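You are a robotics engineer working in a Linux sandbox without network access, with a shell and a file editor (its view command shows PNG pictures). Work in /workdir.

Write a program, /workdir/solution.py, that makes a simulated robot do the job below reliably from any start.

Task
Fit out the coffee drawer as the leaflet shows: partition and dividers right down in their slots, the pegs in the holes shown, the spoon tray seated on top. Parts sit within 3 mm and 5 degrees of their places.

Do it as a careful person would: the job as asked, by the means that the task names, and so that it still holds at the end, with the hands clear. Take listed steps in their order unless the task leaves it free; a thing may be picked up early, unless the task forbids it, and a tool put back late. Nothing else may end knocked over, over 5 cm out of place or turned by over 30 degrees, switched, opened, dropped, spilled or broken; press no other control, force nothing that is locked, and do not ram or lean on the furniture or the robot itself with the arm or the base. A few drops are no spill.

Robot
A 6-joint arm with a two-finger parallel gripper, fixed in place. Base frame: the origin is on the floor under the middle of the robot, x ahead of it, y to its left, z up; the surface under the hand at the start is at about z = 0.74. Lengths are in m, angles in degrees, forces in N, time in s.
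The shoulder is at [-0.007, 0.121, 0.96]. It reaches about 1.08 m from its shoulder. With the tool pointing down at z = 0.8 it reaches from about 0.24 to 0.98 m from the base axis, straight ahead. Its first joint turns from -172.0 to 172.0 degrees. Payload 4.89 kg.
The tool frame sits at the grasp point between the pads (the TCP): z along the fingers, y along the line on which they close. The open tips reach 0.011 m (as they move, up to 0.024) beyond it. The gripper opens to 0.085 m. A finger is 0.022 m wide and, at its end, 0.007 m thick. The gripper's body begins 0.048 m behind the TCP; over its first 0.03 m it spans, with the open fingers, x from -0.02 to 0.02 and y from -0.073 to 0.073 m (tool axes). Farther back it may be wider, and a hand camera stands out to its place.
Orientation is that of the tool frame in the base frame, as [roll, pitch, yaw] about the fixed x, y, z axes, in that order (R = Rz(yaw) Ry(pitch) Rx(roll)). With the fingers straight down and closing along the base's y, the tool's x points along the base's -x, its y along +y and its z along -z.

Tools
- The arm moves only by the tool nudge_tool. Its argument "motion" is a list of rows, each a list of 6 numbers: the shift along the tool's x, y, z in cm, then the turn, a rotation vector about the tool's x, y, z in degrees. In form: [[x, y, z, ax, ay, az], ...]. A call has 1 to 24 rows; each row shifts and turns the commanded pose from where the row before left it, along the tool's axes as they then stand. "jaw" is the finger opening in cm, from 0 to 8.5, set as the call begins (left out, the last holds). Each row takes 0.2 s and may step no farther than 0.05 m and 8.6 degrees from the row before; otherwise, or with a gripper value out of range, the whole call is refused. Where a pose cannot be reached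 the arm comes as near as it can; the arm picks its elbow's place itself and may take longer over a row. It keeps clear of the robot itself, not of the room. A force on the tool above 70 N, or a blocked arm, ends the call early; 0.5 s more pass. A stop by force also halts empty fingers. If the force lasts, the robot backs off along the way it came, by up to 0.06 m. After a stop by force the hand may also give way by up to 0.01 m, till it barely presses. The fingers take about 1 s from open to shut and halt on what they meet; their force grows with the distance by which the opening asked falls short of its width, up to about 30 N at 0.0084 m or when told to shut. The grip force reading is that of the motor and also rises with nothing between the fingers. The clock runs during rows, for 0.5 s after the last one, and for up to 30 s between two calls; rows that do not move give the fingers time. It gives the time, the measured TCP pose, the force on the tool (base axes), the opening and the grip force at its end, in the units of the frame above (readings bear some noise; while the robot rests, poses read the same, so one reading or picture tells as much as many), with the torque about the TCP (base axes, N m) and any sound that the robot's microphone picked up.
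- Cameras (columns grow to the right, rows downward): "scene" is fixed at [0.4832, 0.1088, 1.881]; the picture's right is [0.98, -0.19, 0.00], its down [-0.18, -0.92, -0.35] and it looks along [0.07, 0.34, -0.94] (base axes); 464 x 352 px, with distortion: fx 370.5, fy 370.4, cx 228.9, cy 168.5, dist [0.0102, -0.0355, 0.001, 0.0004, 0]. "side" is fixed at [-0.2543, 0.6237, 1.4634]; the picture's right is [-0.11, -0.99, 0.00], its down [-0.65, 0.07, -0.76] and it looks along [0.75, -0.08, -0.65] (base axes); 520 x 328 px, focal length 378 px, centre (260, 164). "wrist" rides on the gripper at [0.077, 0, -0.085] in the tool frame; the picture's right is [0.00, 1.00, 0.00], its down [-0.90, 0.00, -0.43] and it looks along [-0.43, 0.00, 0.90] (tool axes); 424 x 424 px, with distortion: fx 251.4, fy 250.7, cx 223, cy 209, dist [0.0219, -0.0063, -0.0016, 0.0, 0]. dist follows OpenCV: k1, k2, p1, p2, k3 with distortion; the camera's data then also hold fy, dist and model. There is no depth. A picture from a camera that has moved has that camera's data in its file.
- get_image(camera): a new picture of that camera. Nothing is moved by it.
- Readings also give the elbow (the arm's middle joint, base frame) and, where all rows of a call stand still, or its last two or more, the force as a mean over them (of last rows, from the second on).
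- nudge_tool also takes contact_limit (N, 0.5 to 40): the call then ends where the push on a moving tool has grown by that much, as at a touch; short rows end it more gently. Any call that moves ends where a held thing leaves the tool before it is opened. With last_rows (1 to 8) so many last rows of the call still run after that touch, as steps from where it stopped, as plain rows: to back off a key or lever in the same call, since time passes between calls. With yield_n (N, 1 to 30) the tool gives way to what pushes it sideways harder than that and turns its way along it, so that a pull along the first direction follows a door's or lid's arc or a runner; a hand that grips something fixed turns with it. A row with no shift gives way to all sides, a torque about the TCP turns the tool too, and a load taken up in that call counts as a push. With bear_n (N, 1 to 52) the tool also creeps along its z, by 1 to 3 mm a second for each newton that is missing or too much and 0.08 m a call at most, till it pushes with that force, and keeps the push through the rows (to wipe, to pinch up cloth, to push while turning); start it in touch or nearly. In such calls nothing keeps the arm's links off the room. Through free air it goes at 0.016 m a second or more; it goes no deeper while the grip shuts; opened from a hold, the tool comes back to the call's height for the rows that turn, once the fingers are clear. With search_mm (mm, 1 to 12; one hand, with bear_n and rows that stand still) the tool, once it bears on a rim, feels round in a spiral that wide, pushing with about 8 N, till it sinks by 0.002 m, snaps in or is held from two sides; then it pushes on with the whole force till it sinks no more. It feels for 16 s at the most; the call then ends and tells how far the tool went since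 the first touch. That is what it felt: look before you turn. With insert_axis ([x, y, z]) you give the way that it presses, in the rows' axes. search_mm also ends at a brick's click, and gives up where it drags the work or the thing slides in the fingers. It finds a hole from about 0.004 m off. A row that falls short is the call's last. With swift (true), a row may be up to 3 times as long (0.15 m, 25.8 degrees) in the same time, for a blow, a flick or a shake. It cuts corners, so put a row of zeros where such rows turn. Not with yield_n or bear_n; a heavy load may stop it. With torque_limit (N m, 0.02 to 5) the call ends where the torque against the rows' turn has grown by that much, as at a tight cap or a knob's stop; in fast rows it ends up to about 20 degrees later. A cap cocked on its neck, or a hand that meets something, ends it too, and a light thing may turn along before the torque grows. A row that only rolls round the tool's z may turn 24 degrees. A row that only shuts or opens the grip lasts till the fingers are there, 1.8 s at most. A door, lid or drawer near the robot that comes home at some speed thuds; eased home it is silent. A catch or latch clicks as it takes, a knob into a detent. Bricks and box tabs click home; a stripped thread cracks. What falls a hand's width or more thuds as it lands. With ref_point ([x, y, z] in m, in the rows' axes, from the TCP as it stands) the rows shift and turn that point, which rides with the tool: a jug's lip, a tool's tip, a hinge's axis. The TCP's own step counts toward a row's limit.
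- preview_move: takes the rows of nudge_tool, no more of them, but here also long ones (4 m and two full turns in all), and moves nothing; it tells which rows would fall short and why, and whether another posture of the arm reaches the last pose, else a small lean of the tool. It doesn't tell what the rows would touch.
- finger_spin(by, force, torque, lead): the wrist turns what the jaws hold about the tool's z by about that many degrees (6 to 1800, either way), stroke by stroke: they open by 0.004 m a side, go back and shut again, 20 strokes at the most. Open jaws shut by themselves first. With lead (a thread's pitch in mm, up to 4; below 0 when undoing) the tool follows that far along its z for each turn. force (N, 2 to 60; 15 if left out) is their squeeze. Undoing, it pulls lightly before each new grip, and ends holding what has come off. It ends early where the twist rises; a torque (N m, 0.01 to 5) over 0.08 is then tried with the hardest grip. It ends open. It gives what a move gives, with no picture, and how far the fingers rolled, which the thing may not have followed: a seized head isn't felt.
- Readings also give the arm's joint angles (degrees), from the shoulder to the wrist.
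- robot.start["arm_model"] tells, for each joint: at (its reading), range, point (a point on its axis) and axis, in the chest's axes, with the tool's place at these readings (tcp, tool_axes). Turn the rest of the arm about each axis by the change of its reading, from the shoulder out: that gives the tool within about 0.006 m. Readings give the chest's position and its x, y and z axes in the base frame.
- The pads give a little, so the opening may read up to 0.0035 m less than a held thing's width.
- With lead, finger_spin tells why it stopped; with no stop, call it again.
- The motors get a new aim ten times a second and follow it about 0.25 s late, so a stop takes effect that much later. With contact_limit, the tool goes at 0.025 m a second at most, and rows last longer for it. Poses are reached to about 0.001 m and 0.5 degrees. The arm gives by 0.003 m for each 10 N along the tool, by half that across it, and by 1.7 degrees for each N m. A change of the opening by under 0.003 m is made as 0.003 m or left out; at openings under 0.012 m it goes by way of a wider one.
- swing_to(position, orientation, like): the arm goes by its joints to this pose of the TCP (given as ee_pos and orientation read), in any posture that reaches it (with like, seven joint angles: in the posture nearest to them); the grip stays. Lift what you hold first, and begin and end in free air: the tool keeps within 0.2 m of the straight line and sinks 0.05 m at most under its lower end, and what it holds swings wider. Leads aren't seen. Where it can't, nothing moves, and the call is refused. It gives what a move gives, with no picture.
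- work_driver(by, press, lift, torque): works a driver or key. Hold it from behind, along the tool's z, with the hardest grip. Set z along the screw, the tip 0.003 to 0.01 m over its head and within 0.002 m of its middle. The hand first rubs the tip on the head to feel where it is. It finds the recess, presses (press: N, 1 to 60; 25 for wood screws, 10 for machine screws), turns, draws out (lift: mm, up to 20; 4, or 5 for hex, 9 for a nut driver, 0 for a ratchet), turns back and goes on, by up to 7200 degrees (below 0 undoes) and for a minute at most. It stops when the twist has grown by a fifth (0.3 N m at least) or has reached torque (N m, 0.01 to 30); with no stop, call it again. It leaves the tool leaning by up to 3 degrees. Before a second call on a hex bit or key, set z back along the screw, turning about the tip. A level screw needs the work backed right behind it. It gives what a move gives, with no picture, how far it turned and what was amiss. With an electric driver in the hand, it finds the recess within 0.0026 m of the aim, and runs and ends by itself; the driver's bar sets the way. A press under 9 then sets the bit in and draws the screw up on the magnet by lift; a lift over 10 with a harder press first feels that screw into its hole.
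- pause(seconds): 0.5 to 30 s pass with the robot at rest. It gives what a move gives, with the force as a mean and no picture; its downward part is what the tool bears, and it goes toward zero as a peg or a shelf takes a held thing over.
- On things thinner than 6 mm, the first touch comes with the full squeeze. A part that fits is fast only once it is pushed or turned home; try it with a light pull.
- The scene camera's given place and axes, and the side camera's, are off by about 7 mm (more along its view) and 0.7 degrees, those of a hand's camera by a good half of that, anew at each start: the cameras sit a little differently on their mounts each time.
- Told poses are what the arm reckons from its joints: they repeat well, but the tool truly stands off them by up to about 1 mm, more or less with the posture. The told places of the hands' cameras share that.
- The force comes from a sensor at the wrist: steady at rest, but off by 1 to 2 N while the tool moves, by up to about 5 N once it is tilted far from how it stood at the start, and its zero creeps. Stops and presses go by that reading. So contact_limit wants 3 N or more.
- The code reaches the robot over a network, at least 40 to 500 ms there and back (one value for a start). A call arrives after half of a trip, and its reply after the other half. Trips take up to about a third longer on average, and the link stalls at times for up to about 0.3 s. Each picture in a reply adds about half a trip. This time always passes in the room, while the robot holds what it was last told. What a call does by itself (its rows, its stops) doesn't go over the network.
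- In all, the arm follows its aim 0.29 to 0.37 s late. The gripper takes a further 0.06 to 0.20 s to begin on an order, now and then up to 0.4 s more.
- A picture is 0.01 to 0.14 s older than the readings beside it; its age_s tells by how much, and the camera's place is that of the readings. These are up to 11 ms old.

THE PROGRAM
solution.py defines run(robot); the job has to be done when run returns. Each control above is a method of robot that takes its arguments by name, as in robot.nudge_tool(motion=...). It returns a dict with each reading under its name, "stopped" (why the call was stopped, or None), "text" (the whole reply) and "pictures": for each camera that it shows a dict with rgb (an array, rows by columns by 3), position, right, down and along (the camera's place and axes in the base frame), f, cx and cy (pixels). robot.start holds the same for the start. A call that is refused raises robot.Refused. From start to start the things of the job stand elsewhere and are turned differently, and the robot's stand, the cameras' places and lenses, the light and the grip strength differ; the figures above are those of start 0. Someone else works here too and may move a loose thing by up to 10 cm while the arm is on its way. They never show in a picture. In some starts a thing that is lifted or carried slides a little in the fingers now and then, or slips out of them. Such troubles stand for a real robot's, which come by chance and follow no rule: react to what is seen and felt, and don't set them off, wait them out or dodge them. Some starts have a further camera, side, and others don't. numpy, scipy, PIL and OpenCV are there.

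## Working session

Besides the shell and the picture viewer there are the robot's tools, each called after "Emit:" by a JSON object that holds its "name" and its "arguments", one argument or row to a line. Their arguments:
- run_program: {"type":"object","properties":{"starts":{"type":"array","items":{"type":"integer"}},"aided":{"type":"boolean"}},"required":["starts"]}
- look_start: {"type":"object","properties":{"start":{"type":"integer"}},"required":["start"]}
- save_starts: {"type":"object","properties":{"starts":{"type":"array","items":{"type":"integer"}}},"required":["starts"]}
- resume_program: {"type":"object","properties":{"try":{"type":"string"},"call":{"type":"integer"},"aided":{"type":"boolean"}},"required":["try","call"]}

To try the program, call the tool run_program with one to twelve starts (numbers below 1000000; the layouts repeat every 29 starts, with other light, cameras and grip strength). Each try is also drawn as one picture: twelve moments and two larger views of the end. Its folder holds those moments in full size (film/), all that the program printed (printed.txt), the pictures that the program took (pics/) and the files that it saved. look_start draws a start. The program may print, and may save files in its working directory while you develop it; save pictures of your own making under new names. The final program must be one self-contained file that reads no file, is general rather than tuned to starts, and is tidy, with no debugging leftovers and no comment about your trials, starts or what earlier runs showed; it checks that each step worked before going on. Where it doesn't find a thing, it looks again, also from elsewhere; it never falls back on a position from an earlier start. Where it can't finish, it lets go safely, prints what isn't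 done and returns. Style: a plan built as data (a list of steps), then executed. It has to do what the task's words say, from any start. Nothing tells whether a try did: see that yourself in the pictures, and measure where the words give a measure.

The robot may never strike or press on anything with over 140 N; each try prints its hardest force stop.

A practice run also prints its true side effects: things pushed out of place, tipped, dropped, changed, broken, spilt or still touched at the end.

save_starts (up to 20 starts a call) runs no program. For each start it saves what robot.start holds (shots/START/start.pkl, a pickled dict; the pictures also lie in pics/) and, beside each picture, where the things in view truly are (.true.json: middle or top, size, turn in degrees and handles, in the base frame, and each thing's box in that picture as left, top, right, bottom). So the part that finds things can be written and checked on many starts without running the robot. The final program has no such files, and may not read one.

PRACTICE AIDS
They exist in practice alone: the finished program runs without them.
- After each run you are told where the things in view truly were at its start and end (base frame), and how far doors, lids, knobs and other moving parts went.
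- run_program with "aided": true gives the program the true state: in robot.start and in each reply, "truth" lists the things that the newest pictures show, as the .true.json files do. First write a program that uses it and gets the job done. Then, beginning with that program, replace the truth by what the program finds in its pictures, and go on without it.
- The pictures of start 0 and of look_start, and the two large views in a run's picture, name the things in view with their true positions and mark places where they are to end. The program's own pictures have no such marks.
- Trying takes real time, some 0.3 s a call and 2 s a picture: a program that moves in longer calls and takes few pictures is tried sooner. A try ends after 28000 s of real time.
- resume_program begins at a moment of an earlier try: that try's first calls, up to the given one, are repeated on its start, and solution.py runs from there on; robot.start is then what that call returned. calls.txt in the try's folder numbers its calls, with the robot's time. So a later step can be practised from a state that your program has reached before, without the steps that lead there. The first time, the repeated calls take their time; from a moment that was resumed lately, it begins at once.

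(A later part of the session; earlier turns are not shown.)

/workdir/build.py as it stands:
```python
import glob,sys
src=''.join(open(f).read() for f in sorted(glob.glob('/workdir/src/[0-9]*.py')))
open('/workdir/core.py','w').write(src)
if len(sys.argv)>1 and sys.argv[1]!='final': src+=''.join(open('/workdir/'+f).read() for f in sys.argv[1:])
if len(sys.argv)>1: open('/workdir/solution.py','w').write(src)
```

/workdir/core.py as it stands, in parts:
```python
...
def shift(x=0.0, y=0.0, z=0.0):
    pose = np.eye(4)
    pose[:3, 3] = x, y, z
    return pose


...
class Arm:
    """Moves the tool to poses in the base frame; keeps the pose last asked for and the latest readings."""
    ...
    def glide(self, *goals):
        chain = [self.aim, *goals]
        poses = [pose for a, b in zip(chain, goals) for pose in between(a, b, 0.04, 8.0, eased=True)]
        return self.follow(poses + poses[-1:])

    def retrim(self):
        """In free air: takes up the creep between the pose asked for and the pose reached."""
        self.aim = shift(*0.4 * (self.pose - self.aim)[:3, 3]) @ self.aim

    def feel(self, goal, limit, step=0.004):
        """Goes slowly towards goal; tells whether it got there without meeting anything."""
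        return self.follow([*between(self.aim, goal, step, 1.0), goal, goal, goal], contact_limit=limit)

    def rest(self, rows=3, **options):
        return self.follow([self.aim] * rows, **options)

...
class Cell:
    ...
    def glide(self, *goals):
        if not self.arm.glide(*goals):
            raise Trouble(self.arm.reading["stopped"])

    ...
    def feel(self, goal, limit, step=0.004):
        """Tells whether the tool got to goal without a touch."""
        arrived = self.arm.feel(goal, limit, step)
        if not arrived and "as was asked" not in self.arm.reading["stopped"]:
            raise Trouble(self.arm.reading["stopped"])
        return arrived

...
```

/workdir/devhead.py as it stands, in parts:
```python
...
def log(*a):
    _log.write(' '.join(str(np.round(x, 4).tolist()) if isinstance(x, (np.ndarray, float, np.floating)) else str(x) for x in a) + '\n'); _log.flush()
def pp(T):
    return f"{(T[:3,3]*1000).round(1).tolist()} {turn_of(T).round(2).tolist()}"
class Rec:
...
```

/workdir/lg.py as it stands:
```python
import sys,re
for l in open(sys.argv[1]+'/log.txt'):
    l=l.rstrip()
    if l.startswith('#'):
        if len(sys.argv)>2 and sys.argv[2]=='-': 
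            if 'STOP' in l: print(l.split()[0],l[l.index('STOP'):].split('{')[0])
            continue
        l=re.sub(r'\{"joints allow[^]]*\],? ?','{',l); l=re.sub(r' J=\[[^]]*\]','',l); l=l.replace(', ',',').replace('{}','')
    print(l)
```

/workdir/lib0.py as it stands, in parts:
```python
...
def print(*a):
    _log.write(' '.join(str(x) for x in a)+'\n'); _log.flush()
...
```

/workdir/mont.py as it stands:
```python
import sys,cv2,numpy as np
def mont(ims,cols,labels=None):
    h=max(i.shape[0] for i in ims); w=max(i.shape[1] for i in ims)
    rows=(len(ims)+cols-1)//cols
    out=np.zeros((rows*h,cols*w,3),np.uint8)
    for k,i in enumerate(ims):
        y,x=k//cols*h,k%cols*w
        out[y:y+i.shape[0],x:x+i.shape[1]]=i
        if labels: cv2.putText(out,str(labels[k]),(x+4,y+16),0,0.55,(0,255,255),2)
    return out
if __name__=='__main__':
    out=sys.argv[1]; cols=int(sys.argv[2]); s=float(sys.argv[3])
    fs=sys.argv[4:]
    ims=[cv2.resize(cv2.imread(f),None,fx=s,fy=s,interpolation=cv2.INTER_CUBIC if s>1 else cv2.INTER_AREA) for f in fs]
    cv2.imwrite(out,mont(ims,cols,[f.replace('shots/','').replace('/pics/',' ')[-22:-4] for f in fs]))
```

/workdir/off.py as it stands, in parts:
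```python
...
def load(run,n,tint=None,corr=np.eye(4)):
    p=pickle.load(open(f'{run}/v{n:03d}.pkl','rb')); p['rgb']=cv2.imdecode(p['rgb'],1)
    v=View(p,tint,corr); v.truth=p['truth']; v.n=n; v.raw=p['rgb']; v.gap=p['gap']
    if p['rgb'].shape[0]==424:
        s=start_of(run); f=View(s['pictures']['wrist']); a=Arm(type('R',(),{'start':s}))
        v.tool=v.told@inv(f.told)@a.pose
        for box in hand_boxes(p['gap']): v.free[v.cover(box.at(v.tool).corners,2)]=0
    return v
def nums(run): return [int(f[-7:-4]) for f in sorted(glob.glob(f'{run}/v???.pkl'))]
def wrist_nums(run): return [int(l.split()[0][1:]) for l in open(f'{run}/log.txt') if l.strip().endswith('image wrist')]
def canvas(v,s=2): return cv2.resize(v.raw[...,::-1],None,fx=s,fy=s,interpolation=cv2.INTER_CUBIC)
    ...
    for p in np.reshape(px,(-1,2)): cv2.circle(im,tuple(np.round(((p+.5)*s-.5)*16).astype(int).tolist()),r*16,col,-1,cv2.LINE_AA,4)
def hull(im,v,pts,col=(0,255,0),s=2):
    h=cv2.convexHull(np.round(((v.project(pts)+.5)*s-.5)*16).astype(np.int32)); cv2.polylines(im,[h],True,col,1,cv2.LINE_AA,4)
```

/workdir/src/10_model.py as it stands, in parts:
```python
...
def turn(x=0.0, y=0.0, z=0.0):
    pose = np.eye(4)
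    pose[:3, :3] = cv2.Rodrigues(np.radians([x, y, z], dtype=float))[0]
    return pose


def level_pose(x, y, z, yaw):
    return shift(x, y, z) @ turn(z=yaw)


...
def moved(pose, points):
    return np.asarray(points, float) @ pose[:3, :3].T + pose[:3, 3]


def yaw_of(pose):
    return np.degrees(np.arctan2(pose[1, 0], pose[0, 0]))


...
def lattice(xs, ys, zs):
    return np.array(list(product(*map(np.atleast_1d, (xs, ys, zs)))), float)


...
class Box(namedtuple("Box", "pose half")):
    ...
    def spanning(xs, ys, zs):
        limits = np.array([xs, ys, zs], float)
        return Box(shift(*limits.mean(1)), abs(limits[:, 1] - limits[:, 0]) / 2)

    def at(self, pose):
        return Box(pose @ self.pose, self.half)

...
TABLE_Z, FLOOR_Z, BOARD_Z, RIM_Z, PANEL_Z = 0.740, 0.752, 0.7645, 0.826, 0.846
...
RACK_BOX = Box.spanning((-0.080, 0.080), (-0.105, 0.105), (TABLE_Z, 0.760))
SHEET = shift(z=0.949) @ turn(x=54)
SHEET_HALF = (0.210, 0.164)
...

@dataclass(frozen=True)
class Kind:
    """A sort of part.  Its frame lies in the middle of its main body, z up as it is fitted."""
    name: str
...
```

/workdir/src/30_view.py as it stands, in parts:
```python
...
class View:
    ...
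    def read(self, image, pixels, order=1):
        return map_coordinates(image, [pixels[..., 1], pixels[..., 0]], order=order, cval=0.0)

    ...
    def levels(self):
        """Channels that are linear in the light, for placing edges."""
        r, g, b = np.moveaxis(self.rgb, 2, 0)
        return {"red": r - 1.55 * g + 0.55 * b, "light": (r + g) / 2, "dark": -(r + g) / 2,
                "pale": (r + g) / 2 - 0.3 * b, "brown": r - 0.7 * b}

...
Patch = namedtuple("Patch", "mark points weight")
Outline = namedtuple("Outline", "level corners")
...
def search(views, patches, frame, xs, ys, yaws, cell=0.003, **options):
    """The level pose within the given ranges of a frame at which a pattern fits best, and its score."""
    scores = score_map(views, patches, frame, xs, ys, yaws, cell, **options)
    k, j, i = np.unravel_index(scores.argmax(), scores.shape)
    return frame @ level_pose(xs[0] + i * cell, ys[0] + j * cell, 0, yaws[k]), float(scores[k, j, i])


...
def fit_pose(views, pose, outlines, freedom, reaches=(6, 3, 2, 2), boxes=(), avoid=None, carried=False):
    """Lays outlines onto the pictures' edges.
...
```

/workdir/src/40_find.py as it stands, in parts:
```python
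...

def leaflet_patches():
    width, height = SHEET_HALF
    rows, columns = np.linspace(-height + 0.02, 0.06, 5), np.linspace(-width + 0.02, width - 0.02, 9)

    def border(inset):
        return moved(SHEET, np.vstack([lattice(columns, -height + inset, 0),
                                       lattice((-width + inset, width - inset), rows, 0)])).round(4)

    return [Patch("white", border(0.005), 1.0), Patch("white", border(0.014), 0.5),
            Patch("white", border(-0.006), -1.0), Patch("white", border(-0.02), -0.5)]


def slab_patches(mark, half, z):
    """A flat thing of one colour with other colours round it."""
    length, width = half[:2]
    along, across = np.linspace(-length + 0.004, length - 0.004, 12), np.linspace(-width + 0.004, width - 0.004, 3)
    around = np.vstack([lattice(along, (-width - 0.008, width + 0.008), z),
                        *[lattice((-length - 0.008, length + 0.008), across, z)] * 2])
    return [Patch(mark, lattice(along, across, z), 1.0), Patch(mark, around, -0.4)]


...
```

```bash
cd /workdir
python3 lg.py runs/019_start4 | awk '/^#317 /,/^#321 /' | cut -c1-120; grep -n "^take peg" runs/019*/log.txt runs/018*/log.txt| grep -v "180.0, 0.0\]"; cat > x1.py <<'E'

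def run(robot):
    r=Rec(robot); arm=Arm(r)
    top=arm.aim
    for off in ((0,0),(2,0),(-1,2),(-2,-2),(-1,-3),(-5,0),(-3,3)):
        arm.glide(top@shift(off[0]/1000,off[1]/1000,0))
        arm.feel(shift(z=-0.03)@arm.aim,5)
        log('touch',pp(inv(top)@arm.pose))
        arm.rest(2,bear_n=10,search_mm=6)
        log(off,pp(inv(top)@arm.pose),arm.reading['clock'],arm.reading['stopped'])
        r.get_image(camera='wrist')
        arm.aim=arm.pose
        arm.glide(shift(z=top[2,3]-arm.aim[2,3])@arm.aim)
        arm.retrim()
E
python3 build.py devhead.py x1.py
```

```text
#317 image wrist
inhand [-0.5, 0.2, -0.5] [-0.03, -0.08, -0.46] 0.9579 273
rim ('[0.9, 1.2, 0.0] [0.0, 0.0, 0.12]', 0.19, 81)
#318 nudge rows=5  t=657.3 p=[0.427,0.4673,0.8444] o=[179.9,0.1,-129.7] F=[-0.1,0.0,-1.0] M=[0.01,-0.01,-0.01] gap=0.056
#319 nudge rows=3  t=658.8 p=[0.427,0.4674,0.8445] o=[179.9,0.1,-129.7] F=[0.2,-0.1,-1.3] M=[0.02,0.04,-0.01] gap=0.0562
#320 nudge rows=7 {'contact_limit': 9} t=661.0 p=[0.427,0.4675,0.8322] o=[179.9,0.5,-129.7] F=[-0.2,-0.5,2.2] M=[0.18,-0
  stage 0.004 True 6.6 [0.5, 0.0, -3.4] [0.06, -0.26, 0.01]
#321 nudge rows=7 {'contact_limit': 9} t=662.4 p=[0.4271,0.4673,0.8298] o=[-180.0,0.5,-129.7] F=[-0.5,-0.4,3.2] M=[-0.16
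runs/019_start0/log.txt:446:take peg [7.2, 0.0, 18.6] [-0.0, -140.0, -0.0] 0.044 3.4301
runs/019_start0/log.txt:485:take peg [16.6, 0.0, 15.6] [-0.0, -130.0, -0.0] 0.044 0.6372
runs/019_start0/log.txt:504:take peg [16.6, 0.0, 15.6] [-0.0, -130.0, -0.0] 0.044 0.5579
runs/019_start11/log.txt:395:take peg [-5.6, 0.0, 21.0] [0.0, 150.0, 0.0] 0.044 4.5401
runs/019_start8/log.txt:395:take peg [-3.8, 0.0, 22.8] [0.0, 160.0, 0.0] 0.044 5.7398
runs/019_start9/log.txt:370:take peg [-8.0, -10.7, -5.5] [0.0, 127.28, 127.28] 0.081 -8.809
runs/019_start9/log.txt:389:take peg [16.6, 0.0, 15.6] [-0.0, -130.0, -0.0] 0.044 0.4959
runs/018_start1/log.txt:590:take peg [16.8, 0.0, -8.8] [-0.0, -100.0, -0.0] 0.044 -6.1167
runs/018_start1/log.txt:609:take peg [16.6, 0.0, 15.6] [-0.0, -130.0, -0.0] 0.044 0.598
```

Emit:
{"name": "resume_program", "arguments": {
  "try": "019_start4",
  "call": 319,
  "aided": true
}}

```text
start 4: the program ran to its end; ended at 761 s after 35 calls; force stops 0; side effects: cd tray is still touched; picture: runs/021_start4/film.png
truly, at the start (base frame, m): coffee drawer middle [0.492, 0.4, 0.793], turned -40.0 degrees; drawer partition middle [0.329, 0.65, 0.781], turned 22.0 degrees; long divider middle [0.316, 0.684, 0.771], turned 22.0 degrees; long divider middle [0.302, 0.717, 0.771], turned 22.0 degrees; cross divider middle [0.289, 0.751, 0.771], turned 22.0 degrees; cross divider middle [0.276, 0.784, 0.771], turned 22.0 degrees; cross divider middle [0.263, 0.817, 0.771], turned 22.0 degrees; saucer peg middle [0.618, 0.177, 0.774], turned 146.0 degrees; saucer peg middle [0.834, 0.23, 0.774], turned -180.0 degrees; saucer peg middle [0.745, 0.155, 0.774], turned -78.0 degrees; saucer peg middle [0.843, 0.435, 0.774], turned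 -96.0 degrees; spoon tray middle [0.876, 0.129, 0.754], turned 110.0 degrees; drilled peg block middle [0.734, 0.259, 0.75], turned -37.0 degrees; leaflet middle [0.681, 0.645, 0.949], turned -37.0 degrees
truly, at the end (base frame, m): coffee drawer middle [0.489, 0.399, 0.793], turned -40.0 degrees; drawer partition middle [0.507, 0.42, 0.787], turned 50.0 degrees; long divider middle [0.456, 0.461, 0.777], turned 50.0 degrees; long divider middle [0.411, 0.499, 0.777], turned 50.0 degrees; cross divider middle [0.434, 0.48, 0.777], turned -40.0 degrees; cross divider middle [0.467, 0.52, 0.777], turned -40.0 degrees; cross divider middle [0.401, 0.44, 0.777], turned -40.0 degrees; saucer peg middle [0.509, 0.355, 0.787], turned 162.0 degrees; saucer peg middle [0.571, 0.428, 0.787], turned 167.0 degrees; saucer peg middle [0.645, 0.367, 0.787], turned -108.0 degrees; saucer peg middle [0.583, 0.293, 0.787], turned -77.0 degrees; spoon tray middle [0.434, 0.479, 0.827], turned 140.0 degrees; leaflet middle [0.682, 0.647, 0.949], turned -37.0 degrees; slotted divider holder middle [0.296, 0.734, 0.75], turned -68.0 degrees; drilled peg block middle [0.734, 0.259, 0.75], turned -37.0 degrees
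```

```bash
cd /workdir && python3 lg.py runs/021_start4 - | grep -v "^#" | cut -c1-200; python3 - <<'E'
from off import *
run='runs/021_start4'
for n in nums(run):
    t=pickle.load(open(f'{run}/v{n:03d}.pkl','rb'))['truth']
    print(n,[(o['centre'],o['tilt'],o['foot_top_z']) for o in t if 'tray' in o['name'] or 'coffee' in o['name']])
E
```

```text
touch [-0.1, 0.1, 13.1] [-0.1, 0.1, 0.0]
(0, 0) [-2.1, 2.0, 18.9] [0.3, 0.3, 0.5] 672.0 stopped in row 2: it sank and bears again, or is held from two sides; the commanded pose is now the measured one
touch [1.2, 0.0, 11.7] [0.2, -0.2, 0.1]
(2, 0) [-1.8, 0.6, 19.3] [-0.0, 0.4, 0.5] 685.1 stopped in row 2: it sank and bears again, or is held from two sides; the commanded pose is now the measured one
touch [-1.5, 1.4, 19.2] [0.0, 0.1, 0.2]
(-1, 2) [-1.4, 2.1, 19.3] [0.32, -0.5, 2.5] 707.8 None
touch [0.5, 1.0, 12.7] [-0.61, 0.59, 1.7]
(-2, -2) [-1.5, 4.2, 19.2] [0.31, 1.3, -1.1] 721.7 stopped in row 2: it sank and bears again, or is held from two sides; the commanded pose is now the measured one
touch [-1.3, -3.1, 11.4] [-0.1, 0.1, -0.1]
(-1, -3) [-2.0, 2.7, 19.3] [-0.2, 0.1, 0.1] 736.1 stopped in row 2: it sank and bears again, or is held from two sides; the commanded pose is now the measured one
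touch [-5.3, -0.2, 11.2] [-0.2, 0.1, 0.2]
(-5, 0) [-3.2, 2.5, 19.4] [-0.1, 0.4, 0.2] 746.6 stopped in row 2: it sank and bears again, or is held from two sides; the commanded pose is now the measured one
touch [-3.2, 2.5, 19.5] [-0.1, 0.1, 0.1]
(-3, 3) [1.4, 1.7, 19.3] [-0.2, -0.6, 0.2] 758.9 stopped in row 2: it sank and bears again, or is held from two sides; the commanded pose is now the measured one
4 [([0.492, 0.4, 0.793], 0, [0.74, 0.846]), ([0.437, 0.482, 0.808], 0, [0.794, 0.822])]
9 [([0.492, 0.4, 0.793], 0, [0.74, 0.846]), ([0.437, 0.481, 0.808], 0, [0.794, 0.822])]
14 [([0.491, 0.4, 0.793], 0, [0.74, 0.846]), ([0.435, 0.48, 0.808], 0, [0.794, 0.822])]
19 [([0.489, 0.4, 0.793], 0, [0.74, 0.846]), ([0.434, 0.482, 0.808], 0, [0.794, 0.822])]
24 [([0.489, 0.4, 0.793], 0, [0.74, 0.846]), ([0.435, 0.482, 0.808], 0, [0.794, 0.822])]
29 [([0.489, 0.4, 0.793], 0, [0.74, 0.846]), ([0.436, 0.482, 0.808], 0, [0.794, 0.822])]
34 [([0.489, 0.399, 0.793], 0, [0.74, 0.846]), ([0.434, 0.479, 0.808], 0, [0.794, 0.822])]
```

```bash
cd /workdir && cp -r src src_v2 && python3 - <<'E'
import re
def sub(f,a,b,cnt=1):
    s=open(f).read(); assert a in s,(f,a); open(f,'w').write(s.replace(a,b,cnt))
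def cut(f,a,b,new):
    s=open(f).read(); i=s.index(a); j=s.index(b,i); open(f,'w').write(s[:i]+new+s[j:])
open('ed.py','w').write('''def sub(f,a,b,cnt=1):
    f='/workdir/src/'+f; s=open(f).read(); assert a in s,(f,a); open(f,'w').write(s.replace(a,b,cnt))
def cut(f,a,b,new):
    f='/workdir/src/'+f; s=open(f).read(); i=s.index(a); j=s.index(b,i) if b else len(s); open(f,'w').write(s[:i]+new+s[j:])
''')
E
python3 - <<'E'
from ed import *
cut('10_model.py','SHEET = shift','\n\n@dataclass(frozen','LEDGE_Z, SHEET_SHAPE = 0.823, 0.78\n')
cut('40_find.py','def leaflet_patches','def slab_patches','''def leaflet_patches(width, lean):
    """The white rim of the leaflet, in a frame under the middle of its lower edge."""
    rows, columns = np.linspace(0.02, 0.22, 5), np.linspace(0.02 - width / 2, width / 2 - 0.02, 9)

    def border(inset):
        points = np.vstack([lattice(columns, inset, 0), lattice((inset - width / 2, width / 2 - inset), rows, 0)])
        return moved(shift(z=LEDGE_Z) @ turn(x=lean), points).round(4)

    return [Patch("white", border(0.005), 1.0), Patch("white", border(-0.006), -1.0)]


def find_leaflet(views, drawer):
    """Boxes round the leaflet and its stand, or None.  Its width and lean have to be found too."""
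    trials = [(*search(views, leaflet_patches(width, lean), drawer, (-0.22, 0.02), (0.08, 0.28),
                       np.arange(-16, 21, 2), 0.004), width, lean)
              for width, lean in product(np.arange(0.38, 0.56, 0.015), (42, 48, 54, 60))]
    frame, score, rough, lean = max(trials, key=lambda trial: trial[1])
    fits = {width: fit_pose(views, frame @ shift(z=LEDGE_Z) @ turn(x=lean),
                            [Outline("blue", lattice((-width / 2, width / 2), (0, SHEET_SHAPE * width), 0))],
                            (0.006, 0.004, 0.004, 4, 0, 1.5), (5, 3, 2))
            for width in rough + np.arange(-0.012, 0.013, 0.004)}
    width = max(fits, key=lambda width: fits[width].count)
    sheet, side = fits[width].pose, np.array([-width, width]) / 2
    note("leaflet", pp(inv(drawer) @ sheet), rough, lean, score, width, fits[width].support)
    stand = level_pose(*sheet[:2, 3], 0, yaw_of(sheet))
    return [Box.spanning(side + (-0.004, 0.004), (0, SHEET_SHAPE * width + 0.004), (-0.2, 0.004)).at(sheet),
            Box.spanning(side + (-0.012, 0.012), (-0.016, 0.26), (TABLE_Z, LEDGE_Z + 0.004)).at(stand)
            ] if score > 0.5 else None


''')
sub('30_view.py','''"dark": -(r + g) / 2,
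''','''"dark": -(r + g) / 2, "blue": b,
''')
E
sed -i 's/^def hull/def wire(im,v,box,col=(0,255,0),s=2):\n    c=box.corners\n    for i in range(8):\n        for b in (1,2,4):\n            if not i\&b:\n                p=np.linspace(c[i],c[i|b],30); ok=moved(inv(v.pose),p)[:,2]>0.03\n                if ok.sum()>1: cv2.polylines(im,[np.round(((v.project(p[ok])+.5)*s-.5)*16).astype(np.int32)],False,col,1,cv2.LINE_AA,4)\ndef fl(s): return [float(x) for x in __import__("re").findall(r"-?\\d+\\.?\\d*",s)]\ndef cal_of(run):\n    c=fl([l for l in open(run+"\/log.txt") if l.startswith("cal")][0]); return shift(*np.array(c[1:4])\/1000)@turn(*c[4:7]),level_pose(c[7]\/1000,c[8]\/1000,0,c[12])\nimport core as _c; _c.note=print; _c.pp=pp\ndef hull/' off.py; python3 build.py; cat > a4.py <<'E'
from off import *
ims=[]
for run in sorted(glob.glob('runs/019*'))+sorted(glob.glob('runs/018*')):
    if 'start10' in run: continue
    corr,D=cal_of(run); ns=wrist_nums(run)
    v=load(run,ns[0],corr=corr); t=time.time()
    B=find_leaflet([v],D); print(run,round(time.time()-t,1))
    if run.endswith('start6'):
        for n in (ns[0],246,253,255,257,268,270,273):
            w=load(run,n,corr=corr); im=canvas(w,1)
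            for b in B: wire(im,w,b,s=1)
            ims.append(im)
    if run.endswith(('start8','start1')):
        for n in (ns[0],ns[14]):
            w=load(run,n,corr=corr); im=canvas(w,1)
            for b in B: wire(im,w,b,s=1)
            ims.append(im)
cv2.imwrite('v/a.png',mont(ims,4))
E
python3 a4.py
```

```text
leaflet [-118.5, 171.3, 837.7] [59.99, 4.43, 6.85] 0.41000000000000003 60 0.9254976511001587 0.398 0.7669724770642202
runs/019_start0 2.9
leaflet [-92.4, 141.5, 834.4] [60.07, 0.06, -0.1] 0.41000000000000003 60 1.000000238418579 0.402 0.7873462214411248
runs/019_start11 2.8
leaflet [-105.9, 199.3, 819.6] [59.79, 3.97, 7.67] 0.42500000000000004 54 0.9117489457130432 0.42100000000000004 0.7740112994350282
runs/019_start2 2.7
leaflet [-101.0, 179.5, 826.1] [60.37, 2.29, 3.3] 0.42500000000000004 60 0.8641283512115479 0.41300000000000003 0.7062937062937062
runs/019_start4 2.4
leaflet [-95.8, 167.2, 821.4] [59.98, 1.01, 1.88] 0.41000000000000003 60 0.9244549870491028 0.41800000000000004 0.8059440559440559
runs/019_start5 2.6
leaflet [-91.8, 149.7, 826.6] [59.97, -0.01, 0.01] 0.42500000000000004 60 0.6425735354423523 0.41300000000000003 0.7384105960264901
runs/019_start6 2.5
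leaflet [-109.2, 144.1, 827.3] [59.9, 5.69, 8.29] 0.42500000000000004 60 0.8540847897529602 0.41300000000000003 0.7679465776293823
runs/019_start7 2.6
leaflet [-104.9, 146.1, 824.7] [60.09, 0.49, 2.79] 0.42500000000000004 60 0.7236037850379944 0.41700000000000004 0.702416918429003
runs/019_start8 2.6
leaflet [-101.4, 177.3, 825.7] [60.05, 2.26, 3.35] 0.42500000000000004 60 0.813924252986908 0.41300000000000003 0.7098540145985401
runs/019_start9 2.5
leaflet [-99.3, 154.0, 835.1] [60.13, 1.12, 1.69] 0.41000000000000003 60 0.9001795053482056 0.402 0.7697974217311234
runs/018_start1 2.4
leaflet [-93.0, 139.0, 838.9] [60.17, 0.03, -0.04] 0.41000000000000003 60 0.9934913516044617 0.398 0.7796901893287436
runs/018_start3 2.4
```

View /workdir/v/a.png

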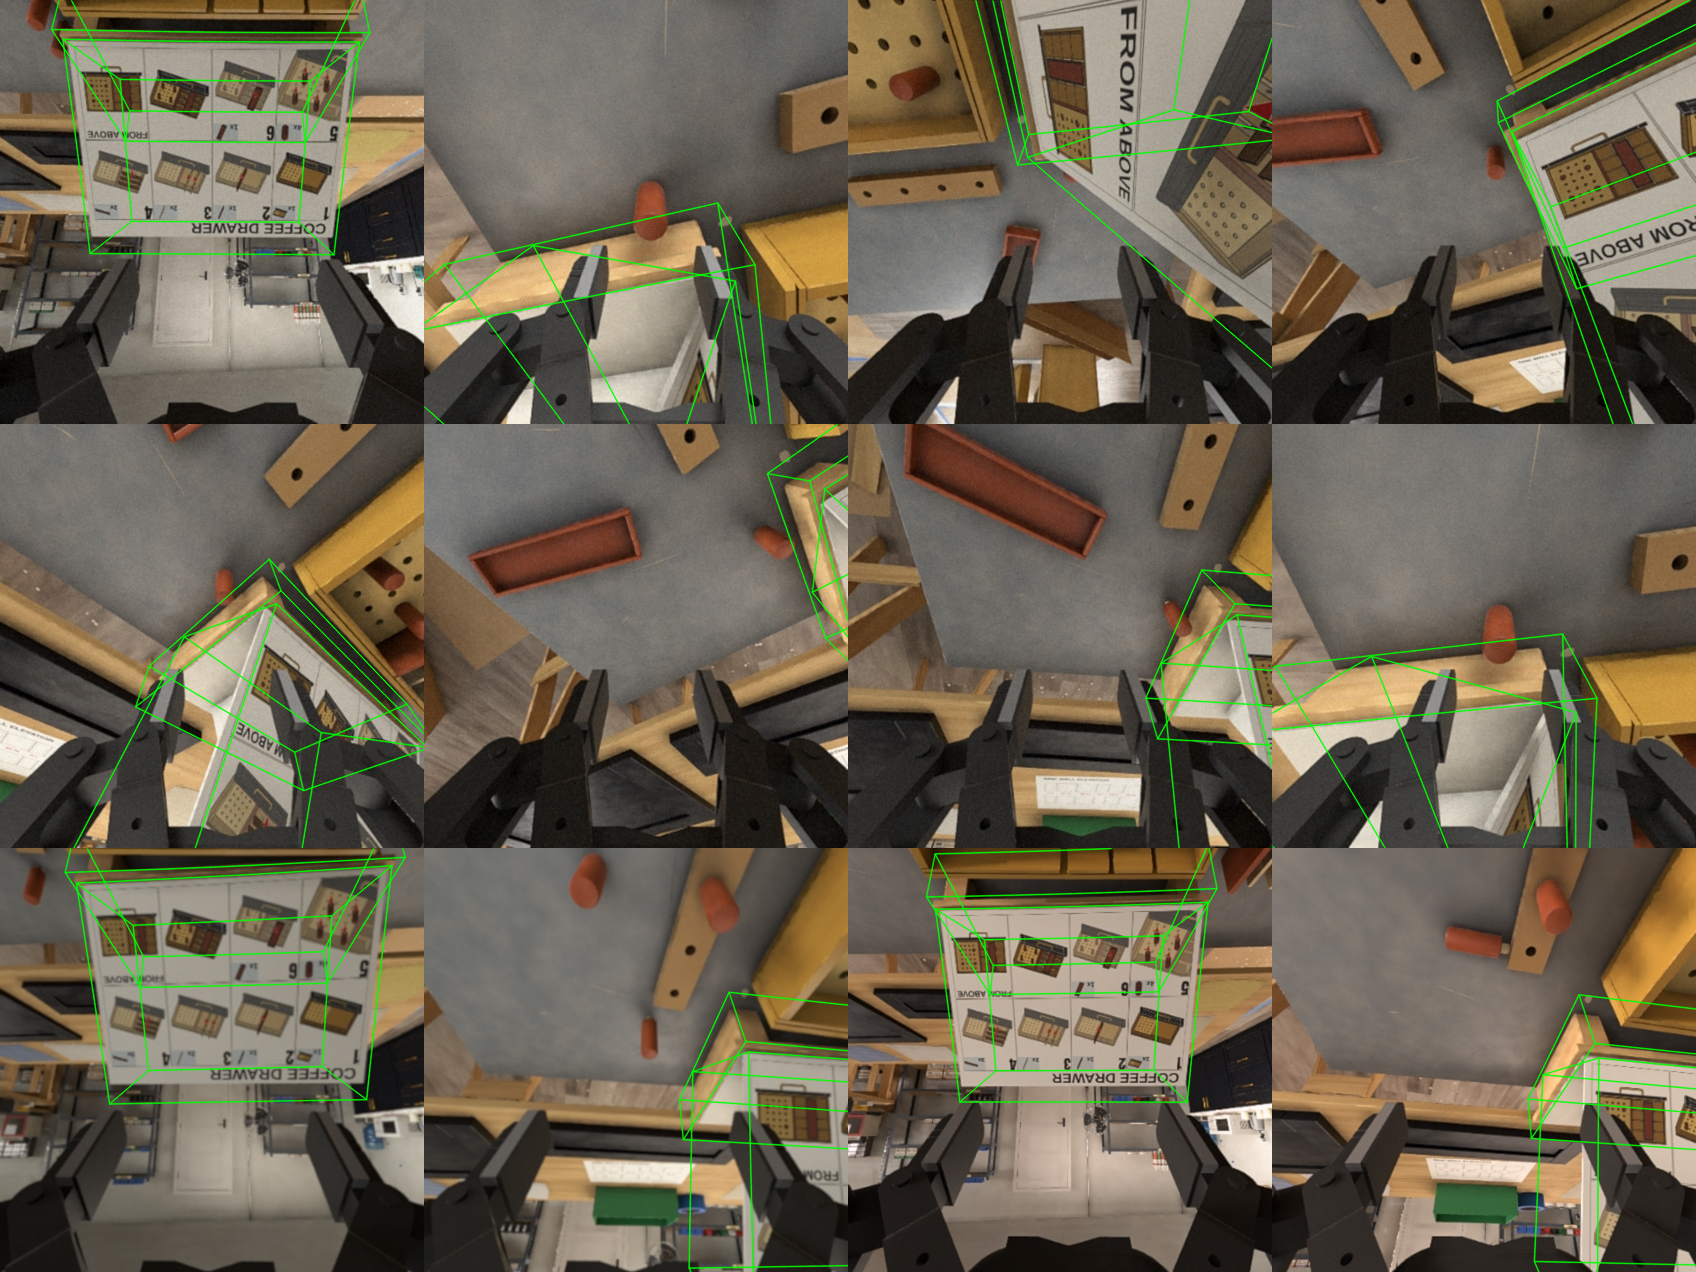

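```bash
cd /workdir
python3 - <<'E'
from ed import *
sub('10_model.py','LEDGE_Z, SHEET_SHAPE = 0.823, 0.78\n','''SHEET, SHEET_SIZE = shift(z=0.8204) @ turn(x=60), (0.420, 0.297)
LEAFLET_BOXES = [Box.spanning((-0.213, 0.213), (0, 0.300), (-0.15, 0.003)).at(SHEET),
                 Box.spanning((-0.215, 0.215), (-0.016, 0.230), (TABLE_Z, 0.823))]
''')
cut('40_find.py','def leaflet_patches','def slab_patches','''def find_leaflet(views, drawer):
    """The frame under the middle of the leaflet's lower edge, from its white rim, or None."""
    side, height = SHEET_SIZE[0] / 2, SHEET_SIZE[1]
    rows, columns = np.linspace(0.02, 0.22, 5), np.linspace(0.02 - side, side - 0.02, 9)

    def border(inset):
        points = np.vstack([lattice(columns, inset, 0), lattice((inset - side, side - inset), rows, 0)])
        return moved(SHEET, points).round(4)

    frame, score = search(views, [Patch("white", border(0.005), 1.0), Patch("white", border(-0.006), -1.0)],
                          drawer, (-0.22, 0.02), (0.08, 0.28), np.arange(-16, 21, 2), 0.004)
    outline = Outline("blue", moved(SHEET, lattice((-side, side), (0, height), 0)))
    fit = fit_pose(views, frame, [outline], (0.005, 0.005, 0, 0, 0, 2), (5, 3, 2))
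    note("leaflet", pp(inv(drawer) @ fit.pose), score, fit.support)
    return fit.pose if score > 0.4 and fit.support > 0.6 else None


''')
E
python3 build.py; sed -i 's/B=find_leaflet(\[v\],D);/B=placed(LEAFLET_BOXES,find_leaflet([v],D));/' a4.py; python3 a4.py | paste - -
```

```text
leaflet [-120.1, 188.2, 0.0] [0.0, 0.0, 7.36] 0.9952380061149597 0.730909090909091	runs/019_start0 0.1
leaflet [-93.0, 154.1, 0.0] [0.0, 0.0, -0.17] 1.000000238418579 0.7308347529812607	runs/019_start11 0.1
leaflet [-105.3, 198.6, 0.0] [0.0, 0.0, 8.68] 0.9559935927391052 0.7313432835820896	runs/019_start2 0.1
leaflet [-101.8, 184.7, 0.0] [0.0, 0.0, 3.45] 0.9257099032402039 0.6818980667838312	runs/019_start4 0.1
leaflet [-95.6, 168.3, 0.0] [0.0, 0.0, 2.13] 0.9539191126823425 0.727580372250423	runs/019_start5 0.1
leaflet [-91.6, 154.7, 0.0] [0.0, 0.0, -0.03] 0.6941927671432495 0.679214402618658	runs/019_start6 0.1
leaflet [-110.6, 149.7, 0.0] [0.0, 0.0, 8.76] 0.9407891631126404 0.7355371900826446	runs/019_start7 0.1
leaflet [-104.2, 149.2, 0.0] [0.0, 0.0, 3.4] 0.6958262324333191 0.5817901234567902	Traceback (most recent call last):
  File "/workdir/a4.py", line 7, in <module>
    B=placed(LEAFLET_BOXES,find_leaflet([v],D)); print(run,round(time.time()-t,1))
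  File "/workdir/core.py", line 119, in placed
    return [box.at(pose) for box in boxes]
            ~~~~~~^^^^^^
  File "/workdir/core.py", line 99, in at
    return Box(pose @ self.pose, self.half)
               ~~~~~^~~~~~~~~~~
ValueError: matmul: Input operand 0 does not have enough dimensions (has 0, gufunc core with signature (n?,k),(k,m?)->(n?,m?) requires 1)
```

View /workdir/v/a.png

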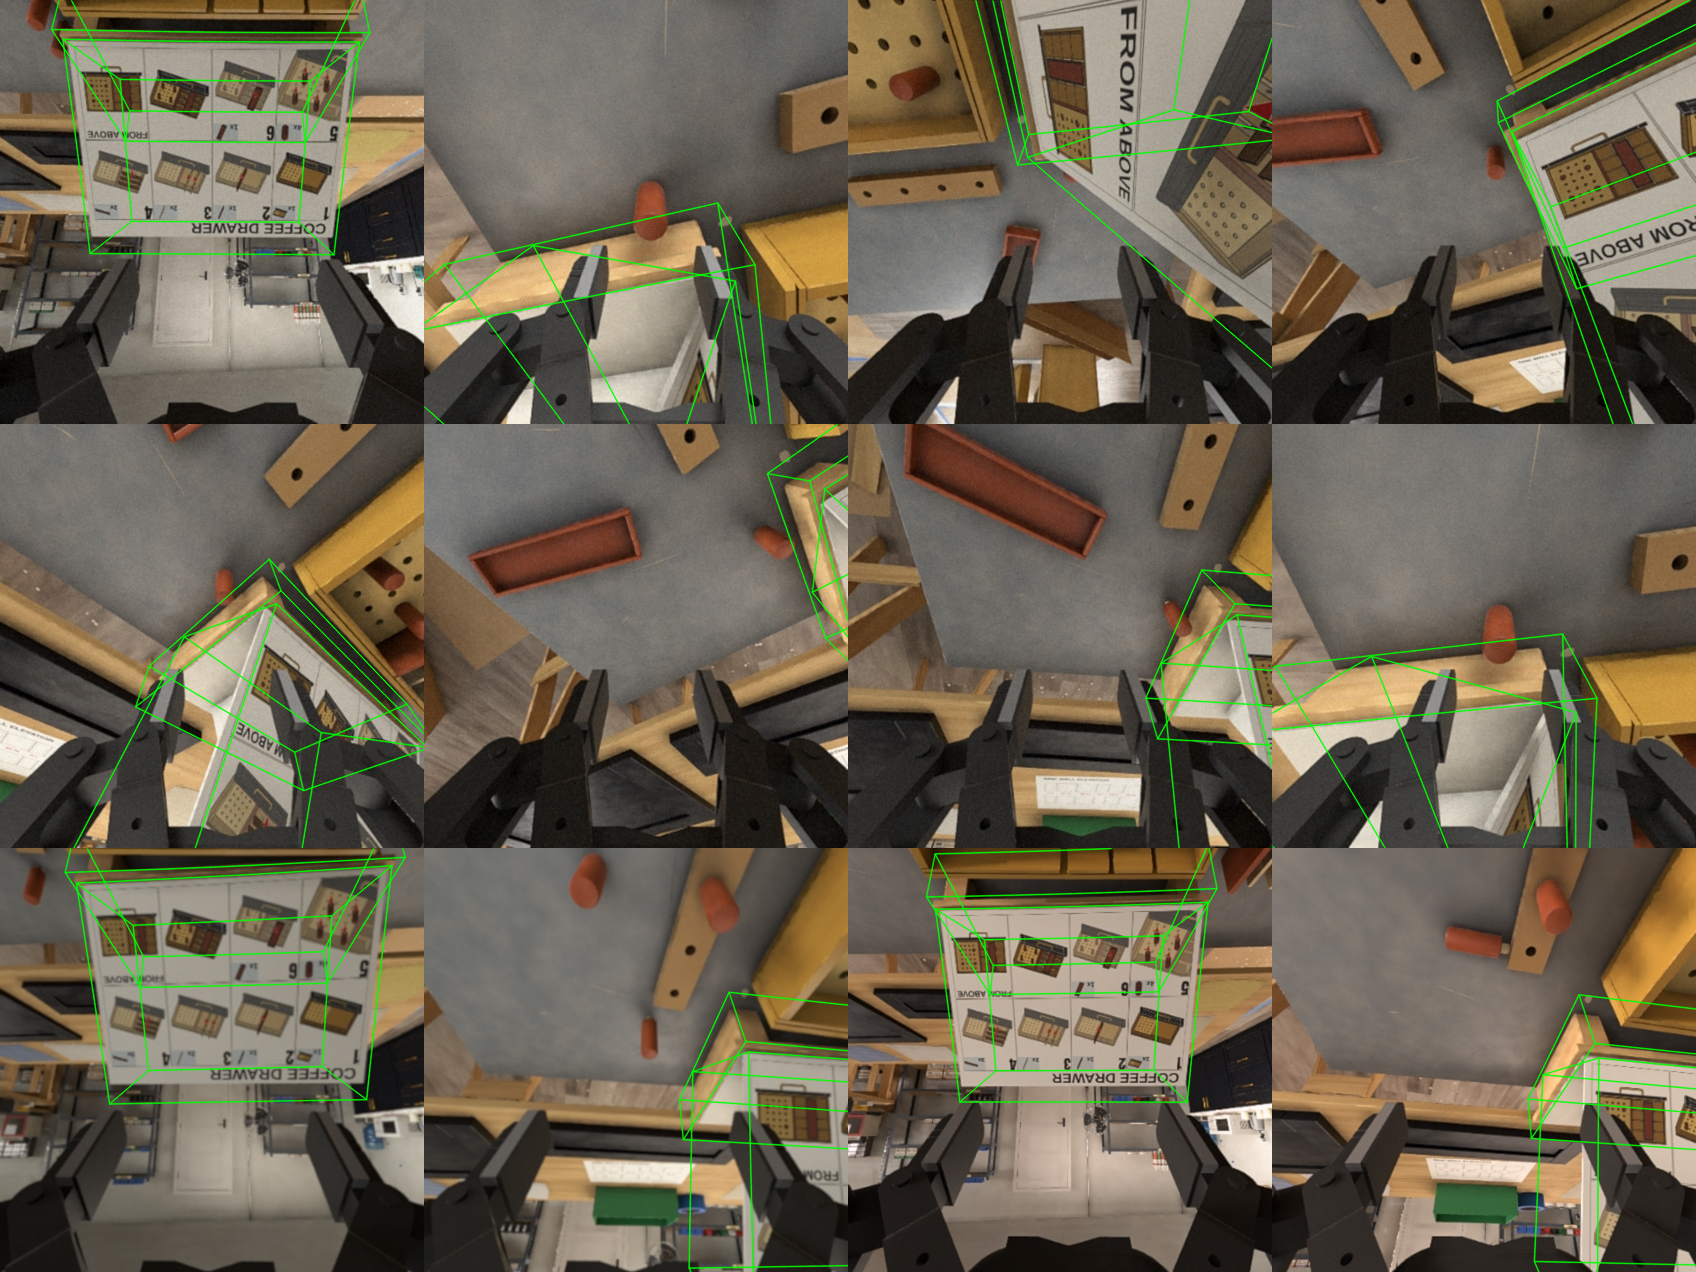

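```bash
cd /workdir && python3 - <<'E'
from ed import *
sub('40_find.py','fit.support > 0.6 else None\n\n\ndef slab','fit.support > 0.45 else None\n\n\ndef slab')
E
python3 build.py; python3 a4.py | paste - - | tail -4; python3 -c "
import cv2; im=cv2.imread('v/a.png'); cv2.imwrite('v/a.png',im[:848])"
```

```text
leaflet [-104.2, 149.2, 0.0] [0.0, 0.0, 3.4] 0.6958262324333191 0.5817901234567902	runs/019_start8 0.1
leaflet [-102.0, 182.4, 0.0] [0.0, 0.0, 3.55] 0.9614994525909424 0.6828828828828829	runs/019_start9 0.1
leaflet [-99.4, 167.6, 0.0] [0.0, 0.0, 1.78] 0.9969002604484558 0.7304964539007093	runs/018_start1 0.1
leaflet [-92.3, 154.9, 0.0] [0.0, 0.0, -0.12] 0.9992310404777527 0.7309644670050761	runs/018_start3 0.1
```

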